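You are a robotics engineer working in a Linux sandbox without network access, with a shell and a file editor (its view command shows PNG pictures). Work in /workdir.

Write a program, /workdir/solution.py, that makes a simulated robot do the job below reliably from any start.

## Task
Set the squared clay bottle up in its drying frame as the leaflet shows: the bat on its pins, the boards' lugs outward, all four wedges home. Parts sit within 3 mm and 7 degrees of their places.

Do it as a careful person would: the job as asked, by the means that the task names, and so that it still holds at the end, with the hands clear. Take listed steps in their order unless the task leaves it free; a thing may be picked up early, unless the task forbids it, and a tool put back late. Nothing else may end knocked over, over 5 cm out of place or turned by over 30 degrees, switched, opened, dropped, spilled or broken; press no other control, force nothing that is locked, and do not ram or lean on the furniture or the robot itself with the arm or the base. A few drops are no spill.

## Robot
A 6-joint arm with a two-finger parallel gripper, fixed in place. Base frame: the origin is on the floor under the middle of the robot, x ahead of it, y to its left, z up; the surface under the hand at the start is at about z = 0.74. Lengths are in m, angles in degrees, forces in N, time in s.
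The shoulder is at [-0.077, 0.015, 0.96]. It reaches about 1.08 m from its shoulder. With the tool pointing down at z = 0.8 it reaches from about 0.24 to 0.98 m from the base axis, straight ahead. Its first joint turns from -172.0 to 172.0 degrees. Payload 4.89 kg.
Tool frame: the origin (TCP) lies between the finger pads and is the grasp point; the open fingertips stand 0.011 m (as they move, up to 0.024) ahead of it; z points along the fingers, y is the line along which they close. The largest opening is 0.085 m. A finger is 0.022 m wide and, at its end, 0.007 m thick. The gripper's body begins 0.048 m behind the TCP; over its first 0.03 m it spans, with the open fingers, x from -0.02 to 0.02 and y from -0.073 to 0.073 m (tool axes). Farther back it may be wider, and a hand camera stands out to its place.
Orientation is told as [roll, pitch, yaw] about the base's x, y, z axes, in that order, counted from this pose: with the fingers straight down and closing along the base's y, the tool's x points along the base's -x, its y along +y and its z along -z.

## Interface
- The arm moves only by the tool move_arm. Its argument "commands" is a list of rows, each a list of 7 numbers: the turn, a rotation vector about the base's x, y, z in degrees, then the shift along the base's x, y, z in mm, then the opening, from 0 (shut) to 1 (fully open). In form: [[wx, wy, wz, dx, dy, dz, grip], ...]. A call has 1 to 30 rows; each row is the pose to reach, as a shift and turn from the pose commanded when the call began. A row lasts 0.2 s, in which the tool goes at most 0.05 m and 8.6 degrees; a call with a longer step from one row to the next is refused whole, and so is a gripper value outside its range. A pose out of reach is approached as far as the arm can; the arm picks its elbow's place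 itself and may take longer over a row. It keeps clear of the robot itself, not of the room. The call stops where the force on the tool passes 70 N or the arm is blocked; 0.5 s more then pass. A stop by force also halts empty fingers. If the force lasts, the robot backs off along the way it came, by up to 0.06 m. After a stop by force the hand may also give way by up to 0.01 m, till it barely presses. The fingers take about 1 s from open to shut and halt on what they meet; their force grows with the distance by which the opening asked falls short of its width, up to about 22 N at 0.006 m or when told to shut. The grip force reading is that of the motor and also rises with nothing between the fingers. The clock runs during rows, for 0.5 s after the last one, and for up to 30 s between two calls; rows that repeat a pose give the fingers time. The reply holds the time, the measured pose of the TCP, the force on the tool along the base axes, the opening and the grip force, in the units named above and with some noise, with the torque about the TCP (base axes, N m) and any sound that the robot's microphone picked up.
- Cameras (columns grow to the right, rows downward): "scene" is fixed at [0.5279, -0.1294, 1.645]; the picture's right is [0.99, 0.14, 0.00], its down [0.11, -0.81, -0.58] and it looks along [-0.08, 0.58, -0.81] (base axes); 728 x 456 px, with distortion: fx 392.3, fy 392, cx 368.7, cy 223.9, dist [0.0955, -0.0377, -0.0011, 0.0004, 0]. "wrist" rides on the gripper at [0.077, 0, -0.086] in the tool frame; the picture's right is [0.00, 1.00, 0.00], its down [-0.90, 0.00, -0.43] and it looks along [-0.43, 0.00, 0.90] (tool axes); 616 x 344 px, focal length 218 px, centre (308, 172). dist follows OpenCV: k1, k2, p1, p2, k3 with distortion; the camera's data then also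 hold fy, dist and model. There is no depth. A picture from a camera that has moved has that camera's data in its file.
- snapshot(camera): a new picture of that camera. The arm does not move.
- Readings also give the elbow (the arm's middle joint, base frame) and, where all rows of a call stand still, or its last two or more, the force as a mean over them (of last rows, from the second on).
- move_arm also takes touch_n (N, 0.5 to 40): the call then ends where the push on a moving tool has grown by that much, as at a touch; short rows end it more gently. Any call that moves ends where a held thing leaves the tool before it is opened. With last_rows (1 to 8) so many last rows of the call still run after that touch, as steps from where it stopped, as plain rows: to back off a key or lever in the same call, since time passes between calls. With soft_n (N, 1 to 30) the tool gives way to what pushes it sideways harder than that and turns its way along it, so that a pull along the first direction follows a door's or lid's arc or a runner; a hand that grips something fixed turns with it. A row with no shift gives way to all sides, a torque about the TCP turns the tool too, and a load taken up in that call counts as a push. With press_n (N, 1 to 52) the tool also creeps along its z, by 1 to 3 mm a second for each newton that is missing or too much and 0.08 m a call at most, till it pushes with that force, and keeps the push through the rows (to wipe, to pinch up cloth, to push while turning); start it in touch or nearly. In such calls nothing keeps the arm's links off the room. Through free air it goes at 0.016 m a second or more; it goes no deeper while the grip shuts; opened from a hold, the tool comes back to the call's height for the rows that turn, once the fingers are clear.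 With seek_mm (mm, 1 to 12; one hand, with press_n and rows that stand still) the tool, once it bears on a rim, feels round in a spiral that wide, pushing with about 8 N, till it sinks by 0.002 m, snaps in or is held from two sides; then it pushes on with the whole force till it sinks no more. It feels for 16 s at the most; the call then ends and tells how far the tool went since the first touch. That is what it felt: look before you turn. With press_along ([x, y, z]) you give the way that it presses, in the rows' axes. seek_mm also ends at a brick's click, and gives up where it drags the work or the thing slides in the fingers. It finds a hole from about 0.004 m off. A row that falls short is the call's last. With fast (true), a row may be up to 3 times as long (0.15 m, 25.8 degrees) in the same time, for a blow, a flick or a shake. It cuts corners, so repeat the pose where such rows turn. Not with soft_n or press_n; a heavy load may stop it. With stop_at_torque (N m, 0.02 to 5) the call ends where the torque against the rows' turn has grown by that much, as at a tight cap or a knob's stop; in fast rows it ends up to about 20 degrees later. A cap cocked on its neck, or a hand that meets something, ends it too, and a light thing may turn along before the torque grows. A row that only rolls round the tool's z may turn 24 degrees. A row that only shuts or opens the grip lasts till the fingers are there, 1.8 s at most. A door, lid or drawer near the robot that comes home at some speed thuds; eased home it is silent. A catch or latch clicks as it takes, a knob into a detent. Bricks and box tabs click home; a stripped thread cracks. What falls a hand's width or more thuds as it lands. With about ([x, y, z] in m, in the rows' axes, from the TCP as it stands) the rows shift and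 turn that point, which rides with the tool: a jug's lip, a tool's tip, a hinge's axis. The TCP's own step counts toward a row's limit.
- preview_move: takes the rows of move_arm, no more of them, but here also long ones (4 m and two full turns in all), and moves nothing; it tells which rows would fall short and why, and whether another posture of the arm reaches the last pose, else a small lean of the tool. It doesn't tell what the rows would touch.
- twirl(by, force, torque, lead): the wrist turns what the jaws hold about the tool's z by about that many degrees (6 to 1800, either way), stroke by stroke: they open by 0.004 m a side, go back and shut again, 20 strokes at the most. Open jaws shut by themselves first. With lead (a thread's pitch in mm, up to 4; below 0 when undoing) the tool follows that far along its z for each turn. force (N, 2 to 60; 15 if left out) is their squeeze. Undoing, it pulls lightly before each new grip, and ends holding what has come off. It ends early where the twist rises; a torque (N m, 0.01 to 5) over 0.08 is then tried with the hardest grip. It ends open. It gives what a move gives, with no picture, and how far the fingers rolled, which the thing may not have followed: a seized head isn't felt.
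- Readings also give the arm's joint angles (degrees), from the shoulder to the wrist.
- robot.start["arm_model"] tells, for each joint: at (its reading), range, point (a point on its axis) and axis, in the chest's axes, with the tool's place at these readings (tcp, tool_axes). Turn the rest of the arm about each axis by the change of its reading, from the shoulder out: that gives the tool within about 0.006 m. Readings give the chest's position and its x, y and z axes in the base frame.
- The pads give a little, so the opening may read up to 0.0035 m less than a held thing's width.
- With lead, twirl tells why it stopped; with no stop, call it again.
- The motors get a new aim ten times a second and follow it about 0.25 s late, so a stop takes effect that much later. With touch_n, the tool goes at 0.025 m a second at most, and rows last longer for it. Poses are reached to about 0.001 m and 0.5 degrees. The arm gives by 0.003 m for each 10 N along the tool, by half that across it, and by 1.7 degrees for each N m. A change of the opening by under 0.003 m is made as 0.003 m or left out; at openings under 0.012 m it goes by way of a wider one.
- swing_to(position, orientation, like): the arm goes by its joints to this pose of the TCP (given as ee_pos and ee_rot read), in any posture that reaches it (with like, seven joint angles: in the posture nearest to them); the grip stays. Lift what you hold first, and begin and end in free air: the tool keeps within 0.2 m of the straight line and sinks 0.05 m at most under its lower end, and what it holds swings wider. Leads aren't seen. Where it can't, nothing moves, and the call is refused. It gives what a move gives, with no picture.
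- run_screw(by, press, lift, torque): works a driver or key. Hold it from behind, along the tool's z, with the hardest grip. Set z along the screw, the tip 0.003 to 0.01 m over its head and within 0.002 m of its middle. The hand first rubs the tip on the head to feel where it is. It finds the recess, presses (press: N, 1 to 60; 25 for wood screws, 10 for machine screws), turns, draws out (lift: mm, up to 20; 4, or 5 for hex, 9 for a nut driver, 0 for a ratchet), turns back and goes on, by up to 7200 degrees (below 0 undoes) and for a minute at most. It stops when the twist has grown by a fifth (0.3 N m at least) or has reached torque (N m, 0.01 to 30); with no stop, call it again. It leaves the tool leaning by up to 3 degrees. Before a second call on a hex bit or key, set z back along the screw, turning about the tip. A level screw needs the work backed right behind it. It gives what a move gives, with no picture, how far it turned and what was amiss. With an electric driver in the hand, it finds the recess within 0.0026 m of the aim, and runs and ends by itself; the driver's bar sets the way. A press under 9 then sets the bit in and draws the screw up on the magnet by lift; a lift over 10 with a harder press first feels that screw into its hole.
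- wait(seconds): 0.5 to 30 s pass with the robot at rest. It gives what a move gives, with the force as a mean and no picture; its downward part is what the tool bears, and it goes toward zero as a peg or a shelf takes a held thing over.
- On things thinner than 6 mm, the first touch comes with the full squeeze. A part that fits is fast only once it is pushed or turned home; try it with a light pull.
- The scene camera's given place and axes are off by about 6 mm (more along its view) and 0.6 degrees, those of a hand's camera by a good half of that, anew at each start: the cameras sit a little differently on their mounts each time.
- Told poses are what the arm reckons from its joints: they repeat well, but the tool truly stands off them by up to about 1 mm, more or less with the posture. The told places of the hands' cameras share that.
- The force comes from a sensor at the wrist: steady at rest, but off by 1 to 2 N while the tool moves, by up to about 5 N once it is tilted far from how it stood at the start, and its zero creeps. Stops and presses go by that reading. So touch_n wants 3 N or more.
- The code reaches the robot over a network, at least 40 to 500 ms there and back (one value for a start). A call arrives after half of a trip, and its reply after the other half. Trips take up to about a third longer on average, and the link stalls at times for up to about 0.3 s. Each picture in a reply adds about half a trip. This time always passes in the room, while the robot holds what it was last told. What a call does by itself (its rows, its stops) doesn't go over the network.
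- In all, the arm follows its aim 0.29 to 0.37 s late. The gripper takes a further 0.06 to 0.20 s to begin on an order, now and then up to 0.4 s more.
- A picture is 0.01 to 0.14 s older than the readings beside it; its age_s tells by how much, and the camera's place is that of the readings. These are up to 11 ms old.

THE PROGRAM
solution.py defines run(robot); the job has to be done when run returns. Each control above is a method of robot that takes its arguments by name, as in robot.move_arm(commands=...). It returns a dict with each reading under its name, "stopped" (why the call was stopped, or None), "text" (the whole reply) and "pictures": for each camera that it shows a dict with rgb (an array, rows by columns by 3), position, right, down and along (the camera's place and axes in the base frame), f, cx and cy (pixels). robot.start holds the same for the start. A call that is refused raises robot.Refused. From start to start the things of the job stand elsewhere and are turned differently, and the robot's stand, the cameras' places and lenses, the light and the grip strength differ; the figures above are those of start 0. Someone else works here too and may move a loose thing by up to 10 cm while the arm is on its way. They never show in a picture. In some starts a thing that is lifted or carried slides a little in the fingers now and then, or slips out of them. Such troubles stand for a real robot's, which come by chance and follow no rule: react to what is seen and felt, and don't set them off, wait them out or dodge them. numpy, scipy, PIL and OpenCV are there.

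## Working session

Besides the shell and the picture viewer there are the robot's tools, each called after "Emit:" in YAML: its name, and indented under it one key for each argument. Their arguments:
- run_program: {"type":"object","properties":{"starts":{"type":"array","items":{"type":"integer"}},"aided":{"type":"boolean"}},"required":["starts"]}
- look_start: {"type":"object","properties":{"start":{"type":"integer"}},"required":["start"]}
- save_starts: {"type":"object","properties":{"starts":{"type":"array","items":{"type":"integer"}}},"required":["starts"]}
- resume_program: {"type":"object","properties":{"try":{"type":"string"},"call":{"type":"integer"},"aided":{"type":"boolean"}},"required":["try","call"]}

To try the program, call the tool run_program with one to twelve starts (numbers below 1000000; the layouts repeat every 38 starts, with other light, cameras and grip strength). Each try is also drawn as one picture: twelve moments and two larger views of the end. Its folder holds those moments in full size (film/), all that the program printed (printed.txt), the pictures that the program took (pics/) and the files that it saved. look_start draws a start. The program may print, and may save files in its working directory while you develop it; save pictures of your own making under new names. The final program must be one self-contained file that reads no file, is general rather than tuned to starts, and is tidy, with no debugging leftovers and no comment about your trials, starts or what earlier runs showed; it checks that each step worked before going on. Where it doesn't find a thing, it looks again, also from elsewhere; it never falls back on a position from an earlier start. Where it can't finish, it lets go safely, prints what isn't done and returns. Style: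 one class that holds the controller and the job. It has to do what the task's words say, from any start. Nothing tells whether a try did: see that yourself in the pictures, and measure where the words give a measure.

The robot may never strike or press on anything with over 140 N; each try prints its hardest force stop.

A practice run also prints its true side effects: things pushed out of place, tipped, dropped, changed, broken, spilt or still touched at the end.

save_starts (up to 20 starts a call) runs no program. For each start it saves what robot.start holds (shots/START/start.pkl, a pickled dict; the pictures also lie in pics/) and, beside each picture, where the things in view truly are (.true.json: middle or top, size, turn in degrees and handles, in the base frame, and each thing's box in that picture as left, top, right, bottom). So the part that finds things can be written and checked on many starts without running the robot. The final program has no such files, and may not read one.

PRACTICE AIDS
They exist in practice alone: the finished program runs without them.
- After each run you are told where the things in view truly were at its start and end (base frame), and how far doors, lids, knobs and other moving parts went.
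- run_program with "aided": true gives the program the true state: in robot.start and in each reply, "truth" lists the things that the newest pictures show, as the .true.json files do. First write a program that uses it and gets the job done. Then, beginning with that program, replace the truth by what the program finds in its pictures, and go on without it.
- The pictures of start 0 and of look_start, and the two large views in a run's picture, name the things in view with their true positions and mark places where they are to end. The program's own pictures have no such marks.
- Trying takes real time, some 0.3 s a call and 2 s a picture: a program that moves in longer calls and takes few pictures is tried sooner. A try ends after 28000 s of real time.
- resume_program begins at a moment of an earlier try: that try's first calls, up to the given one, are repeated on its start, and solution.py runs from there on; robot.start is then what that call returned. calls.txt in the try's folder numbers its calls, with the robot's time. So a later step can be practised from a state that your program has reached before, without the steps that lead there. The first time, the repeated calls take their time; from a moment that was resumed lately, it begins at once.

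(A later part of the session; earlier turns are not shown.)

```bash
cd /workdir && wc -l src/*.py && ls runs | tail -20
```

```text
   283 src/a_base.py
   134 src/b_camera.py
   135 src/c_fit.py
   428 src/d_find.py
   333 src/e_plan.py
   717 src/f_job.py
  2030 total
030_start2012
031_start2007
031_start2009
031_start2011
031_start2012
031_start2013
031_start2014
032_start3001
032_start3002
032_start3003
032_start3004
032_start3005
032_start3006
033_start3002
034_start2015
034_start2016
034_start2017
034_start2018
034_start2019
034_start2020
```

```bash
cd /workdir && cat src/f_job.py
```

```text
# ---------------------------------------------------------------- the job

def step(name, shape, anchor, pose, turns, way, side=0):
    """A step of the leaflet: a thing of this shape is to sit at pose in its anchor, on one of the anchor's sides."""
    outer = turn(z=90 * side)
    return Record(name=name, shape=shape, anchor=anchor, poses=[outer @ pose @ turn(z=angle) for angle in turns],
                  way=placed(outer, np.array(way, float)))


def board_step(side):
    seat = shift(0, SLOT_RADIUS, -SLOT_DEPTH)
    return step(f"board {side + 1}", BOARD, BAT, seat, [0], [(0, 18, 42), (0, 0.3, 22.5)], side)


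def wedge_step(side):
    seat = shift(0, 39.1, COLLAR_HEIGHT)
    return step(f"wedge {side + 1}", WEDGE, COLLAR, seat, [0], [(0, 8, 62), (0, 1.8, 38)], side)


SQUARE = (0, 90, 180, 270)
STEPS = [step("bat", BAT, WHEEL, shift(z=BAT_HEIGHT), (0, 180), [(0, 0, 40), (0, 0, 19)]),
         board_step(0), board_step(1),
         step("bottle", BOTTLE, BAT, shift(-0.3, 0.3), SQUARE, [(30, -30, 18), (3, -3, 6), (0, 0, 3.5)]),
         board_step(2), board_step(3),
         step("collar", COLLAR, BAT, shift(z=LUG_TOP - SLOT_DEPTH), SQUARE, [(0, 0, 95), (0, 0, 29)]),
         *map(wedge_step, range(4))]
COUNTS = [(WHEEL, 1), (BAT, 1), (BOTTLE, 1), (COLLAR, 1), (RACK, 1), (BOARD, 4), (WEDGE, 4)]
# Views over the table: azimuth from the wheel's, distance from the base, the camera's heading and its slant.
SURVEY = [(28, 720, -90, 0), (20, 840, 0, 24), (16, 560, 0, 0), (-2, 700, 90, 0), (-12, 840, 0, 24),
          (-22, 700, -90, 0), (-28, 500, 0, 0), (-36, 820, 0, 24), (-44, 680, 90, 0)]
# Changes to a view that the arm can't take, the least first: of distance, slant and heading.
STAND_INS = sorted(product((0, 60, 130, -40), (0, -12, 12, -22), (0, 18, -18, 38, -38, 65, -65)),
                   key=lambda change: norm(np.divide(change, (40, 10, 25))))
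TRAVEL_HEIGHT = 1000.0
# Shifts along and across a slot that are tried where a thing doesn't go in.
HOPS = [(0, 0), (0, 2), (0, -2), (2, 0), (-2, 0), (0, 4.5), (0, -4.5), (4, 0), (-4, 0), (0, 7), (0, -7)]
# Spreads of fits: of a thing in the fingers, and of one on the frame.
IN_HAND, SLID = (1.5, 0.15, 1.5, 0.15, 0.2, 0.2), (1.5, 3, 1.5, 0.4, 0.2, 3)
SEATED, STILL = (0.1, 0.1, 0.5, 0.5, 0.5, 0.15), (0.01, 0.01, 0.1, 0.2, 0.2, 0.02)
PARTS, RACKS = ("bat", "board", "bottle", "collar", "wedge"), ("board rack", "wedge rack")
LIGHT = ("board", "wedge")
MOST_MOVES, MOST_MISHAPS = 80, 8


def among(thing, things):
    return any(thing is other for other in things)


class Job:
    """Controls the arm and does the job. InterruptedError is a mishap that another attempt may get over."""

    def __init__(self, robot):
        self.robot = robot
        self.things, self.room = [], None
        self.mount, self.camera_offsets = MOUNT, []
        self.held, self.grip, self.last_seen = None, None, None
        self.opening, self.tries = FULLY_OPEN, 0
        self.read(robot.start)

    # ------------------------------------------------------------ moving

    def read(self, reply):
        axes = Rotation.from_euler("xyz", reply["ee_rot"], degrees=True).as_matrix() @ DOWN[:3, :3]
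        self.tool = frame(axes, 1000 * np.asarray(reply["ee_pos"]))
        self.width = 1000 * reply["grip_width"]
        self.force = np.asarray(reply.get("mean force", reply["force"]))
        if self.held:
            self.held.pose = self.tool @ self.grip.hold

    def send(self, poses, **options):
        """Runs through the poses, one row each. False if the arm stopped early or fell short."""
        size = 30 if options else 20
        for first in range(0, len(poses), size):
            rows = poses[first:first + size]
            commands = [np.hstack([*difference(self.tool, pose), self.opening / FULLY_OPEN]).tolist() for pose in rows]
            try:
                reply = self.robot.move_arm(commands=commands, **options)
            except self.robot.Refused as refusal:
                raise InterruptedError("a move was refused") from refusal
            self.read(reply)
            if self.held and self.width < self.grip.width - 4:
                lost, self.held, self.opening = self.held, None, self.grip.opening
                self.lose(lost, middle(lost))
                raise InterruptedError(f"the {lost.shape.name} slipped out of the fingers")
            if reply["stopped"] or apart(self.tool, rows[-1])[1] > 12:
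                return False
        return True

    def follow(self, poses):
        """Moves through free air."""
        rows, last = [], self.tool
        for pose, following in zip(poses, poses[1:] + [None]):
            if following is None or (np.array(apart(last, following)) > (7.5, 30)).any():
                rows += line(last, pose, 30)
                last = pose
        if not self.send(rows + rows[-1:]):
            self.send(line(self.tool, raised(self.tool, self.tool[2, 3] + 40), 10))
            raise InterruptedError("the arm was stopped on its way")

    def feel(self, poses, force=4.0, pace=1.5):
        """Creeps through the poses. False if it touched something before the last."""
        return self.send(polyline([self.tool, *poses], pace, 1.0), touch_n=force)

    def set_opening(self, opening):
        self.opening = float(np.clip(opening, 0, FULLY_OPEN))
        self.send([self.tool] * 3)

    def weigh(self):
        self.send([self.tool] * 6)
        return -self.force[2]

    def measure(self, tools):
        load = skin_of(self.held.shape, self.grip.hold) if self.held else None
        return leeway(tools, self.grip.width if self.held else self.opening, self.obstacles(), self.room, load)

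    def way_to(self, tool):
        far = apart(self.tool, tool)[1] > 130
        return route(self.tool, tool, self.measure, 18.0, TRAVEL_HEIGHT if far and not self.held else 0.0)

    def go(self, tool):
        path = self.way_to(tool)
        if path is None:
            raise InterruptedError("there is no free way")
        self.follow(path)

    # ------------------------------------------------------------ looking

    def all(self, shape):
        return [thing for thing in self.things if thing.shape is shape]

    def others(self, thing):
        return [other for other in self.things if other is not thing]

    def obstacles(self):
        return self.others(self.held)

    def snap(self):
        data = self.robot.snapshot(camera="wrist")["pictures"]["wrist"]
        camera = told_camera(data)
        self.camera_offsets.append(np.concatenate(difference(camera, self.tool @ MOUNT)))
        tool = tool_from_camera(camera, np.mean(self.camera_offsets[:13], 0))
        picture = make_picture(data, tool, self.width, self.mount)
        picture.told = camera
        return picture

    def look(self, target, distance, headings, slant):
        """Pictures of a spot from about these headings, which count from the way out from the base."""
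        pictures = []
        for heading in headings:
            views = [viewpoint(target, distance + back, bearing(target) + heading + aside, slant + flatter)
                     for back, flatter, aside in STAND_INS]
            found = self.measure(views)
            paths = (self.way_to(views[index]) for index in np.flatnonzero((found.gap > 30) & (found.slack > 2))[:8])
            path = next(filter(None, paths), None)
            if path:
                self.follow(path)
                pictures.append(self.snap())
        return pictures

    def close_look(self, thing):
        return self.look(middle(thing), 200 + thing.shape.radius, (-55, 55), 28)

    def spot_wheel(self):
        """Roughly where the wheel is: the bluest disc of its size."""
        azimuth = bearing(self.robot.start["ee_pos"])
        self.follow([raised(self.tool, 1110.0)])
        self.follow(arc(self.tool, viewpoint(polar(660, azimuth), 620, azimuth, 14)))
        picture = self.snap()
        grid = level_grid(polar(660, azimuth, 785), 700, 4.0)
        blueness, valid = from_above(picture, picture.tones[..., 2].copy(), grid, 70)
        blueness = np.where(valid, np.minimum(blueness - np.median(blueness[valid]), 0.6), 0).astype(np.float32)
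        radii = 4 * np.hypot(*np.mgrid[-32:33, -32:33])
        disc, rim = radii < 95, (radii > 101) & (radii < 125)
        match = cv2.filter2D(blueness, -1, disc / disc.sum() - rim / rim.sum())
        match[np.abs(norm(grid[..., :2], axis=2) - 690) > 210] = 0
        return grid.reshape(-1, 3)[match.argmax()].astype(float)

    def sweep(self, wheel, variation):
        """Pictures of the whole work area. Each variation stands a little elsewhere."""
        azimuth = bearing(wheel) + (0, 7, -7)[variation % 3]
        views = [(polar(radius + (0, 60, -60)[variation % 3], azimuth + aside), 430, azimuth + aside + heading, slant)
                 for aside, radius, heading, slant in SURVEY]
        views += [(wheel, 300, azimuth + heading, slant) for heading, slant in ((-90, 20), (0, 29), (90, 20))]
        pictures = []
        for target, height, heading, slant in views:
            view = viewpoint(target, height / np.cos(np.radians(slant)), heading, slant)
            path = self.way_to(view) if self.room else arc(self.tool, view)
            if path and posture(path).slack.min() > 0:
                self.follow(path)
                pictures.append(self.snap())
        return pictures

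    def missing(self):
        return [(shape, count - len(self.all(shape))) for shape, count in COUNTS if len(self.all(shape)) < count]

    def is_double(self, trial, thing=None):
        """Whether a fit has ended on another known thing of its kind."""
        return any(coincide(trial, other, 0.6) for other in self.all(trial.shape) if other is not thing)

    def add_missing(self, pictures, centre, reach, unusual):
        fields = edge_fields(pictures, centre, reach)
        for shape, count in self.missing():
            found = find(shape, count, self.things, pictures, fields, unusual)
            for thing in found:
                refine = orient_wheel if shape is WHEEL else settle
                refine(thing, nearest_pictures(pictures, middle(thing)), self.things + found)
            self.things += [thing for thing in found if not self.is_double(thing)]
        self.add_supports(pictures)

    def add_supports(self, pictures):
        """The bat's stand and the wedges' rack, which are known by what they bear."""
        for bat in self.all(BAT):
            if abs(bat.pose[2, 3] - STAND_TOP - BAT_HEIGHT) < 3:
                self.things = [thing for thing in self.things if thing.shape is not STAND]
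                self.things.append(Record(shape=STAND, pose=shift(*bat.pose[:2, 3], TABLE)))
        for stand in self.all(STAND):
            follow_stand(stand, nearest_pictures(pictures, middle(stand), 3), self.others(stand))
        racked = [wedge for wedge in self.all(WEDGE)
                  if wedge.level and wedge.pose[2, 2] > 0.9 and not self.on_wheel(wedge)]
        if racked and not any(off_slot(racked[-1].pose, rack) < 17 for rack in self.all(WEDGE_RACK)):
            self.things = [thing for thing in self.things if thing.shape is not WEDGE_RACK]
            self.things.append(rack_of(racked[::-1], pictures, self.things))
        for rack in self.all(WEDGE_RACK):
            orient_rack(rack, nearest_pictures(pictures, middle(rack)), self.others(rack))
            for wedge in racked:
                wedge.pose = min((wedge.pose @ flip for flip in WEDGE.flips), key=lambda pose: off_slot(pose, rack))

    def survey(self):
        """Calibrates the camera, finds the parts and maps the table."""
        spot = self.spot_wheel()
        pictures = []
        for variation in range(3):
            pictures += self.sweep(spot, variation)
            if variation == 0:
                for picture in pictures:
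                    picture.tool = tool_from_camera(picture.told, np.mean(self.camera_offsets, 0))
                    set_mount(picture, MOUNT)
                self.mount = calibrate(pictures)
            self.add_missing(pictures, polar(700, bearing(spot) - 8), 640, variation > 0)
            if variation < 2:
                self.things = [thing for thing in self.things if thing.shape is not BOARD or thing.score > 0.4]
            if not self.missing():
                self.things += find_leaflet(pictures, self.things)
                self.room = map_room(pictures, self.things, middle(self.all(WHEEL)[0]))
                return
        raise RuntimeError(f"I can't find every {self.missing()[0][0].name}")

    def lose(self, thing, spot):
        self.things = self.others(thing)
        self.last_seen = np.array([spot[0], spot[1], TABLE + 30])

    def hunts(self):
        """Pictures, with the square they cover: round where a thing was last seen, further off, everywhere."""
        spot, wheel = self.last_seen, middle(self.all(WHEEL)[0])
        yield self.look(spot, 370, (-75, 0, 75), 22), spot, 190
        yield self.look(spot, 520, (-110, -35, 35, 110), 22), spot, 380
        for variation in range(2):
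            yield self.sweep(wheel, variation), polar(700, bearing(wheel) - 8), 640

    def search(self):
        """Looks for lost things. A doubtful find has to bear a closer look."""
        for pictures, centre, reach in self.hunts():
            known = list(self.things)
            if pictures:
                self.add_missing(pictures, centre, reach, True)
            for thing in [thing for thing in self.things if thing.shape.name in PARTS and not among(thing, known)]:
                if thing.score < DOUBTFUL or not thing.level:
                    if not self.refit(thing, self.close_look(thing)):
                        self.things = self.others(thing)
            if not self.missing():
                return
        raise RuntimeError(f"I can't find every {self.missing()[0][0].name}")

    def refit(self, thing, pictures):
        """Fits a resting thing anew; False if the pictures don't show it there."""
        way, others = way_of(thing), self.others(thing)
        variants = [turn(), *way.variants] if thing.shape is BOARD and not thing.level else [turn()]
        trial = best_fit(thing.shape, [thing.pose @ variant for variant in variants], pictures, others,
                         way.spread if thing.level else FREE)
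        if ambiguous(thing) and trial.score < DOUBTFUL:
            shake(trial, pictures, others)
        kept = thing.level and apart(trial.pose, thing.pose)[0] < 20
        settle(trial, pictures, others, min(thing.lead, 25.0) * kept)
        faint = trial.score < 0.6 * min(thing.score, 0.55)
        if faint or not plausible(trial, way, pictures) or self.is_double(trial, thing):
            return False
        vars(thing).update(vars(trial))
        return True

    def notice_moves(self, pictures):
        """Drops from the map what these pictures should show clearly, but don't."""
        for thing in self.things:
            close = [picture for picture in pictures if norm(picture.camera[:3, 3] - middle(thing)) < 450]
< truncated lines 296-415 >
...ure):
        if anchor is FLOOR or anchor.shape is WHEEL:
            return
        fit(anchor, [picture], self.things, STILL, reaches=(3, 2, 1.5))
        share, count = agreement(anchor, [picture], self.things)
        if anchor.shape.name in RACKS and share < 0.2 and count > 60:
            self.lose(anchor, middle(anchor))
            raise InterruptedError(f"the {anchor.shape.name} has been moved")

    def edges_kept(self, picture):
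        """The share of the held thing's edges that are just where they were when it was measured."""
        held = Record(shape=self.held.shape, pose=picture.tool @ self.grip.hold)
        before, now = self.grip.edges, edge_offsets(held, picture, self.obstacles())
        both = np.isfinite(before) & ~np.isnan(now)
        return ((np.abs(now[both] - before[both]) < 0.6).sum() + 3) / (both.sum() + 3)

    def short_of(self, spot):
        return (self.held.pose - spot.anchor.pose @ spot.pose)[2, 3]

    def tool_for(self, spot, pose, x=0.0, y=0.0, z=0.0):
        """The tool pose that brings the held thing to a pose at this spot, shifted along the spot's level axes."""
        axes = turn(z=bearing(pose[:, 0]))[:3, :3]
        return spot.anchor.pose @ shift(*axes @ (x, y, z)) @ pose @ inv(self.grip.hold)

    def insert(self, spot, hops):
        """Brings the held thing to the entry and feels it home, trying each hop aside. If it fails, it draws back."""
        def lifted(extra=0.0):
            return shift(z=max(0.0, entry - self.short_of(spot)) + extra) @ self.tool

        entry = (spot.way[-1] - spot.pose)[2, 3]
        self.feel([self.tool_for(spot, pose) for pose in spot.way], pace=3.0)
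        picture = self.snap()
        self.grip.slid = self.edges_kept(picture) < 0.38
        if not self.grip.slid:
            self.check_anchor(spot.anchor, picture)
            for x, y in hops:
                self.feel([lifted(), self.tool_for(spot, spot.way[-1], x, y)], 6.0)
                self.feel([self.tool_for(spot, spot.pose, x, y, -4)], pace=1.2)
                if spot.anchor is FLOOR:
                    return True
                if self.short_of(spot) < max(entry - 11, 4.0):
                    if self.short_of(spot) > 1.8 and entry > 11:
                        self.feel([self.tool_for(spot, spot.pose, x / 2, y / 2, -5)], 14.0, 1.2)
                    if self.short_of(spot) < 6:
                        return True
        self.follow(polyline([self.tool, lifted(8), self.tool_for(spot, spot.way[0], z=8)], 8))
        return False

    def let_go(self):
        self.held = None
        self.set_opening(self.grip.opening)
        self.back_off()

    def put(self, places):
        """Puts the held thing in the best of these places."""
        tool = inv(self.grip.hold)
        costs = placing_costs(tool, self.grip.opening, places, self.obstacles(), self.room) if places else []
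        if min(costs, default=np.inf) == np.inf:
            raise InterruptedError(f"the {self.held.shape.name} sits too badly in the fingers")
        spot = places[np.argmin(costs)]
        self.go(self.tool_for(spot, spot.way[0]))
        for count in (1, 3, 5, len(HOPS)):
            for hold, edges in self.measure_hold(spot):
                self.grip.hold, self.grip.edges = hold, edges
                if self.insert(spot, HOPS[:count]):
                    self.held.pose, self.held.level = spot.anchor.pose @ spot.pose, True
                    return self.let_go()
        raise InterruptedError(f"the {self.held.shape.name} doesn't go in")

    def set_aside(self, attempt):
        """Puts the held thing down: in a rack, on the table or where it came from; at last, just as it is held."""
        places = self.table_places(self.held)
        if attempt == 0:
            for spot in places:
                spot.cost += 6
            places += rack_places(self.held.shape, self.obstacles())
            if self.held.shape.name in ("bat", "bottle", "collar"):
                places.append(place(FLOOR, self.grip.origin, [(0, 0, LIFT), (0, 0, 10)], 3.0))
        if attempt < 2:
            return self.put(places)
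        for spot in places[:1]:
            way = (middle(Record(shape=self.held.shape, pose=spot.pose)) - middle(self.held)) * [1, 1, 0]
            self.follow(self.way_to(shift(*way) @ self.tool) or [self.tool])
        self.feel([shift(z=TABLE - 8 - lowest(self.held)) @ self.tool], pace=2.0)
        self.lose(self.held, middle(self.held))
        self.let_go()

    def drag(self, plan):
        """Pushes or draws a thing along with shut fingers. Afterwards it has to be looked for."""
        self.set_opening(0)
        self.go(shift(z=SKIM) @ plan.tool @ shift(z=-HOVER))
        if self.has_moved(plan.thing, self.snap()):
            raise InterruptedError(f"the {plan.thing.shape.name} has been moved")
        touched = not self.feel([shift(z=SKIM) @ plan.tool], pace=2.5) \
            or not self.feel([shift(z=-5 * plan.press) @ plan.tool])
        begin = shift(z=-2 * touched * plan.press) @ self.tool
        arrived = apart(begin, plan.tool)[1] < (15 if plan.press else 3)
        if arrived:
            self.feel([begin, shift(*plan.way) @ begin], 25.0 if plan.press else 8.0, 6.0)
            self.follow([shift(z=SKIM + 3) @ self.tool])
        self.back_off()
        self.lose(plan.thing, middle(plan.thing) + 0.7 * arrived * plan.way)
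        if not arrived:
            raise InterruptedError("the fingers met something on their way in")

    # ------------------------------------------------------------ the steps

    def on_wheel(self, thing):
        return any(norm((middle(thing) - middle(wheel))[:2]) < 90 and lowest(thing) > 778 for wheel in self.all(WHEEL))

    def places_of(self, step):
        return [place(anchor, pose, step.way) for anchor in self.all(step.anchor) for pose in step.poses]

    def table_places(self, thing):
        return table_places(thing.shape, self.others(thing), self.room, middle(thing))

    def misses(self, thing, step):
        """By how many degrees and mm a thing is off its place."""
        centre = shift(*thing.shape.middle)
        return min((apart(thing.pose @ centre, spot.anchor.pose @ spot.pose @ centre) for spot in self.places_of(step)),
                   default=(180.0, np.inf))

    def sitter(self, step, angle=6.0, distance=3.0):
        """The thing that is in this step's place, if any."""
        return next((thing for thing in self.all(step.shape) if self.on_wheel(thing)
                     and (np.array(self.misses(thing, step)) < (angle, distance)).all()), None)

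    def confirm(self, thing, step, pictures):
        """Weighs a thing's sitting in its place against its standing proud, askew or the wrong way round."""
        seat = min((spot.anchor.pose @ spot.pose for spot in self.places_of(step)),
                   key=lambda pose: apart(pose, thing.pose)[0])
        others = self.others(thing)
        home = best_fit(thing.shape, [seat], pictures, others, SEATED)
        starts = [shift(z=z) @ seat for z in (0, 6, 13, 21)] + [seat @ flip for flip in thing.shape.flips[2:3]]
        rival = best_fit(thing.shape, starts, pictures, others, FREE)
        clearly = evidence(rival, pictures, others) > 1.3 * evidence(home, pictures, others) + 25
        best = rival if clearly else home
        thing.pose, thing.score, thing.level = best.pose, best.score, not clearly
        if best.score < 0.2 and agreement(best, pictures, others)[1] > 40:
            self.lose(thing, middle(thing))

    def look_at_frame(self, headings):
        return self.look(middle(self.all(WHEEL)[0]) + 90 * UP, 270, headings, 30)

    def check_frame(self, steps, headings):
        pictures = self.look_at_frame(headings)
        for step in STEPS:
            thing = self.sitter(step, 15.0, 25.0)
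            if thing and (among(step, steps) or step.shape.name in ("bat", "collar")):
                self.confirm(thing, step, pictures)
                if step.shape is BAT and thing.pose[:2, 1] @ thing.pose[:2, 3] < 0:
                    thing.pose = thing.pose @ turn(z=180)
        self.notice_moves(pictures)

    def straighten_boards(self):
        """Nudges upright the boards that lean outward in their slots, since the collar would not pass them."""
        seats = [(self.all(BAT)[0].pose @ step.poses[0], self.others(self.sitter(step)))
                 for step in STEPS if step.shape is BOARD]
        for _ in range(3):
            pictures = self.look_at_frame((-50, 50))
            ways = [nudge_way(seat, others, self.room) for seat, others in seats if lean_of(seat, pictures, others) > 1]
            if not any(ways):
                return
            for way in filter(None, ways):
                self.set_opening(0)
                self.go(way[0])
                self.feel(way[1:])
                self.follow(polyline([self.tool, way[1], way[0]], 8))

    def stopovers(self, thing, step):
        """The places in a rack from which a thing can go straight to its step."""
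        others, places = self.others(thing), []
        for spot in rack_places(thing.shape, others):
            stood = Record(shape=thing.shape, pose=spot.anchor.pose @ spot.pose)
            onward = choose(stood, thing.shape.grasps, self.places_of(step), others, self.room)
            if onward:
                spot.cost = max(0.0, onward.cost - 4)
                places.append(spot)
        return places

    def best_plan(self, things, places_for, any_grasp=True):
        plans = []
        for thing in things:
            places = places_for(thing)
            for options in [thing.shape.grasps] + thing.shape.other_grasps * any_grasp:
                plans.append(choose(thing, options, places, self.things, self.room))
        return min(filter(None, plans), key=lambda plan: plan.cost, default=None)

    def plan(self, things, step):
        """Takes one of the things to its place or, if that is too tight, to where it can be taken better; or None."""
        ways = [(0, lambda thing: self.places_of(step)), (4, lambda thing: self.stopovers(thing, step)),
                (5 + self.tries, self.table_places)]
        best = None
        for toll, places_for in ways:
            if best is None or best.cost > toll + 2:
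                plan = self.best_plan(things, places_for, any_grasp=toll > 0)
                if plan and (best is None or plan.cost + toll < best.cost):
                    best, plan.cost = plan, plan.cost + toll
        return best

    def move_away(self, thing):
        """Puts a thing on a free spot of the table. False if it can't be taken."""
        pictures = self.inspect(thing)
        plan = self.best_plan([thing], self.table_places)
        if plan:
            self.take(plan, pictures)
            self.put(plan.places)
        return plan is not None

    def make_room(self, thing):
        """Draws a lying thing that can't be taken to a better spot, or moves a neighbour out of the way."""
        def gap_to(other):
            return gaps(skin_of(thing.shape, thing.pose), [other], reach=70.0).min()

        plan = drag_plan(thing, self.things, self.room, self.tries)
        if plan:
            return self.drag(plan)
        for other in sorted(self.loose(), key=gap_to):
            if other is not thing and gap_to(other) < 70 and self.move_away(other):
                return None
        raise InterruptedError(f"there is no room to take the {thing.shape.name}")

    def loose(self):
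        """The parts that are not in their places."""
        done = [self.sitter(step) for step in STEPS]
        return [thing for thing in self.things if thing.shape.name in PARTS and not among(thing, done)]

    def in_the_way(self, step):
        """The loose things of other kinds that this step's thing would meet on its way in."""
        spot = self.places_of(step)[0]
        path = spot.way + polyline([*spot.way, spot.pose], 8)
        points = skin_of(step.shape, spot.anchor.pose @ np.array(path))
        return [thing for thing in self.loose() if thing.shape is not step.shape and gaps(points, [thing]).min() < 6]

    def advance(self, step):
        """Does a move towards a step. What is in its way goes first, then what lies on the frame out of place."""
        for thing in self.in_the_way(step)[:1]:
            return self.move_away(thing) or self.make_room(thing)
        if step.shape is COLLAR:
            self.straighten_boards()
        free = [thing for thing in self.loose() if thing.shape is step.shape]
        free = [thing for thing in free if self.on_wheel(thing)] or free
        plan = len(free) > 1 and self.plan(free, step)
        thing = plan.thing if plan else free[0]
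        pictures = self.inspect(thing)
        if self.sitter(step):
            return None
        plan = self.plan([thing], step)
        if plan is None:
            return self.make_room(thing)
        self.take(plan, pictures)
        self.put(plan.places)
        return self.check_frame([step], (-50, 50)) if self.on_wheel(thing) else None

    def undone(self):
        return [step for step in STEPS if not self.sitter(step)]

    def work(self):
        step, checked, mishaps, failed_puts = None, False, 0, 0
        for _ in range(MOST_MOVES):
            try:
                if self.room is None:
                    self.survey()
                elif self.held:
                    failed_puts += 1
                    self.set_aside(failed_puts - 1)
                elif self.missing():
                    self.search()
                elif self.undone():
                    self.tries = self.tries + 1 if step is self.undone()[0] else 1
                    step, checked, failed_puts = self.undone()[0], False, 0
                    self.advance(step)
                    mishaps = 0
                elif not checked:
                    self.check_frame(STEPS, (-125, -45, 45, 125))
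                    checked = True
                else:
                    return
            except InterruptedError as mishap:
                mishaps += 1
                if mishaps > MOST_MISHAPS:
                    raise RuntimeError(str(mishap)) from mishap
                print(f"Trying again: {mishap}.")
        raise RuntimeError("too much has gone wrong")

    def finish(self):
        """Leaves the hand empty and clear of the work."""
        for attempt in range(3):
            with suppress(InterruptedError):
                if self.held:
                    self.set_aside(attempt)
        with suppress(InterruptedError):
            self.follow(line(self.tool, raised(self.tool, max(self.tool[2, 3], 1080.0)), 20))


def run(robot):
    job = Job(robot)
    try:
        job.work()
        print("The drying frame is set up.")
    except (RuntimeError, InterruptedError) as trouble:
        print(f"Giving up: {trouble}. Not done: {', '.join(step.name for step in job.undone()) or 'the last check'}.")
    job.finish()
```

```bash
cd /workdir && sed -n 290,420p src/f_job.py
```

```text
        return True

    def notice_moves(self, pictures):
        """Drops from the map what these pictures should show clearly, but don't."""
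        for thing in self.things:
            close = [picture for picture in pictures if norm(picture.camera[:3, 3] - middle(thing)) < 450]
            if thing.shape.name in PARTS + RACKS and not self.on_wheel(thing):
                share, count = agreement(thing, close, self.things)
                if share < 0.13 and count > 120:
                    self.lose(thing, middle(thing))
        if self.missing():
            raise InterruptedError(f"a {self.missing()[0][0].name} is not where it was")

    def inspect(self, thing):
        """Looks at a thing from near by, and from all round if it is not clear which way round it lies."""
        pictures = self.close_look(thing)
        there = self.refit(thing, pictures)
        if there and thing.lead < 18 and ambiguous(thing):
            pictures += self.look(middle(thing), 110 + thing.shape.radius, (120, 0, -120), 32)
            there = self.refit(thing, pictures)
        if not there:
            self.lose(thing, middle(thing))
        self.notice_moves(pictures)
        self.add_supports(pictures)
        return pictures

    # ------------------------------------------------------------ taking and placing

    def back_off(self):
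        self.follow(line(self.tool, self.tool @ shift(z=-HOVER), 10))

    def has_moved(self, thing, picture):
        trial = Record(shape=thing.shape, pose=thing.pose)
        others = self.others(thing)
        fit(trial, [picture], others, SEATED, reaches=(3, 1.5))
        share, count = agreement(trial, [picture], others)
        return share < 0.4 * thing.score and count > 20

    def take(self, plan, pictures):
        """Grips and lifts a thing. A grasp that fails is thought less of from then on."""
        thing, grasp = plan.thing, plan.grasp
        grasp.cost += 1.5
        self.set_opening(grasp.opening)
        self.go(thing.pose @ grasp.tool @ shift(z=-HOVER))
        picture = self.snap()
        if self.has_moved(thing, picture):
            raise InterruptedError(f"the {thing.shape.name} has been moved")
        fit(thing, pictures + [picture], self.things, BEDDED if thing.level else FREE, reaches=(2, 1.5))
        target = thing.pose @ grasp.tool
        if not self.feel([target @ shift(z=-25), target], pace=2.5):
            if apart(self.tool, target)[1] > 3:
                self.back_off()
                raise InterruptedError("the fingers met something on their way in")
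            self.follow([self.tool @ shift(z=-1.5)])
        if self.has_moved(thing, self.snap()):
            self.back_off()
            raise InterruptedError(f"the {thing.shape.name} has been moved")
        empty = self.weigh()
        self.set_opening(grasp.width - 9)
        if abs(self.width - grasp.width) > 3.5:
            self.set_opening(grasp.opening)
            self.back_off()
            raise InterruptedError(f"the fingers didn't get the {thing.shape.name}")
        grasp.cost -= 1.5
        hold = inv(self.tool) @ thing.pose
        hold[1, 3] = inv(grasp.tool)[1, 3]
        self.held = thing
        self.grip = Record(hold=hold, width=self.width, opening=grasp.opening, origin=thing.pose, slid=False)
        ends = [self.tool] + [shift(*way) @ self.tool for way in plan.out]
        self.follow(polyline(ends, 8))
        if thing.shape.name in LIGHT and self.weigh() > empty + 2.4:
            self.feel(ends[-2::-1], 6.0)
            self.let_go()
            raise InterruptedError(f"something hangs on the {thing.shape.name}")

    def fit_hold(self, picture, slides, spread):
        """The best fit of the held thing after one of these swings about the pads, shifts aside and sags."""
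        pivot = picture.tool @ shift(z=12) @ turn(y=bearing(-picture.tool[2, [2, 0]]))
        held = picture.tool @ self.grip.hold
        starts = [nudged(held, pivot, (0, swing, 0, aside, 0, sag)) for swing, aside, sag in slides]
        return best_fit(self.held.shape, starts, [picture], self.obstacles(), spread, pivot)

    def tour(self):
        """Three poses that turn the held thing to and fro, with as much room round it as can be had."""
        centre, best, best_gap = shift(*middle(self.held)), [self.tool] * 3, 0.0
        for yaws, rise, heading in product(((-16, 16), (32, 16), (-32, -16), (0, 0)), (0, 15, 40), (45, 135)):
            tools = [shift(*polar(aside, heading, rise)) @ centre @ turn(z=yaw) @ inv(centre) @ self.tool
                     for aside, yaw in zip((-9, 9, 0), (*yaws, 0))]
            found = self.measure(tools)
            gap = min(found.gap.min(), found.height.min())
            if gap > 7:
                return tools
            if gap > best_gap:
                best, best_gap = tools, gap
        return best

    def measure_hold(self, spot):
        """Sees how the thing sits in the fingers, against three backgrounds.
        Gives each likely hold with the edges that go with it: two if it is not clear whether the thing has slid."""
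        pictures = []
        for tool in self.tour():
            self.follow([tool])
            pictures.append(self.snap())
        picture = overlaid(pictures)
        turned_over = self.grip.origin[2, :3] @ self.held.pose[2, :3] < 0.8
        slides = product((0, 4, -4, 9, -9), (0, 4, -4) if turned_over else (0,), (0, 3, 6, 10))
        same, slid = self.fit_hold(picture, [(0, 0, 0)], IN_HAND), self.fit_hold(picture, slides, SLID)
        pads = inv(self.grip.hold) @ shift(z=12)
        swing, slide = difference(same.pose @ pads, slid.pose @ pads)
        gain = slid.score - same.score - 0.02 * max(0.0, norm(swing) - 3) - 0.04 * max(0.0, norm(slide[:2]) - 0.5)
        likely = [slid, same] if gain > (0.0 if self.grip.slid else 0.06) else [same]
        self.grip.hold, self.held.pose = inv(picture.tool) @ likely[0].pose, likely[0].pose
        if self.held.shape is WEDGE:
            self.check_blade(likely[0], picture)
        self.check_anchor(spot.anchor, pictures[-1])
        return [(inv(picture.tool) @ fitted.pose, edge_offsets(fitted, picture, self.obstacles()))
                for fitted in likely[:2 if gain < 0.14 else 1]]

    def check_blade(self, fitted, picture):
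        """Out of the rack, a wedge shows for certain on which side its blade is."""
        twin = best_fit(WEDGE, [fitted.pose @ WEDGE_FLIP], [picture], self.obstacles(), SLID)
        if twin.score > fitted.score + 0.1:
            self.grip.hold, self.held.pose = inv(picture.tool) @ twin.pose, twin.pose
            raise InterruptedError("the wedge is the wrong way round in the fingers")

    def check_anchor(self, anchor, picture):
        if anchor is FLOOR or anchor.shape is WHEEL:
            return
        fit(anchor, [picture], self.things, STILL, reaches=(3, 2, 1.5))
        share, count = agreement(anchor, [picture], self.things)
        if anchor.shape.name in RACKS and share < 0.2 and count > 60:
```

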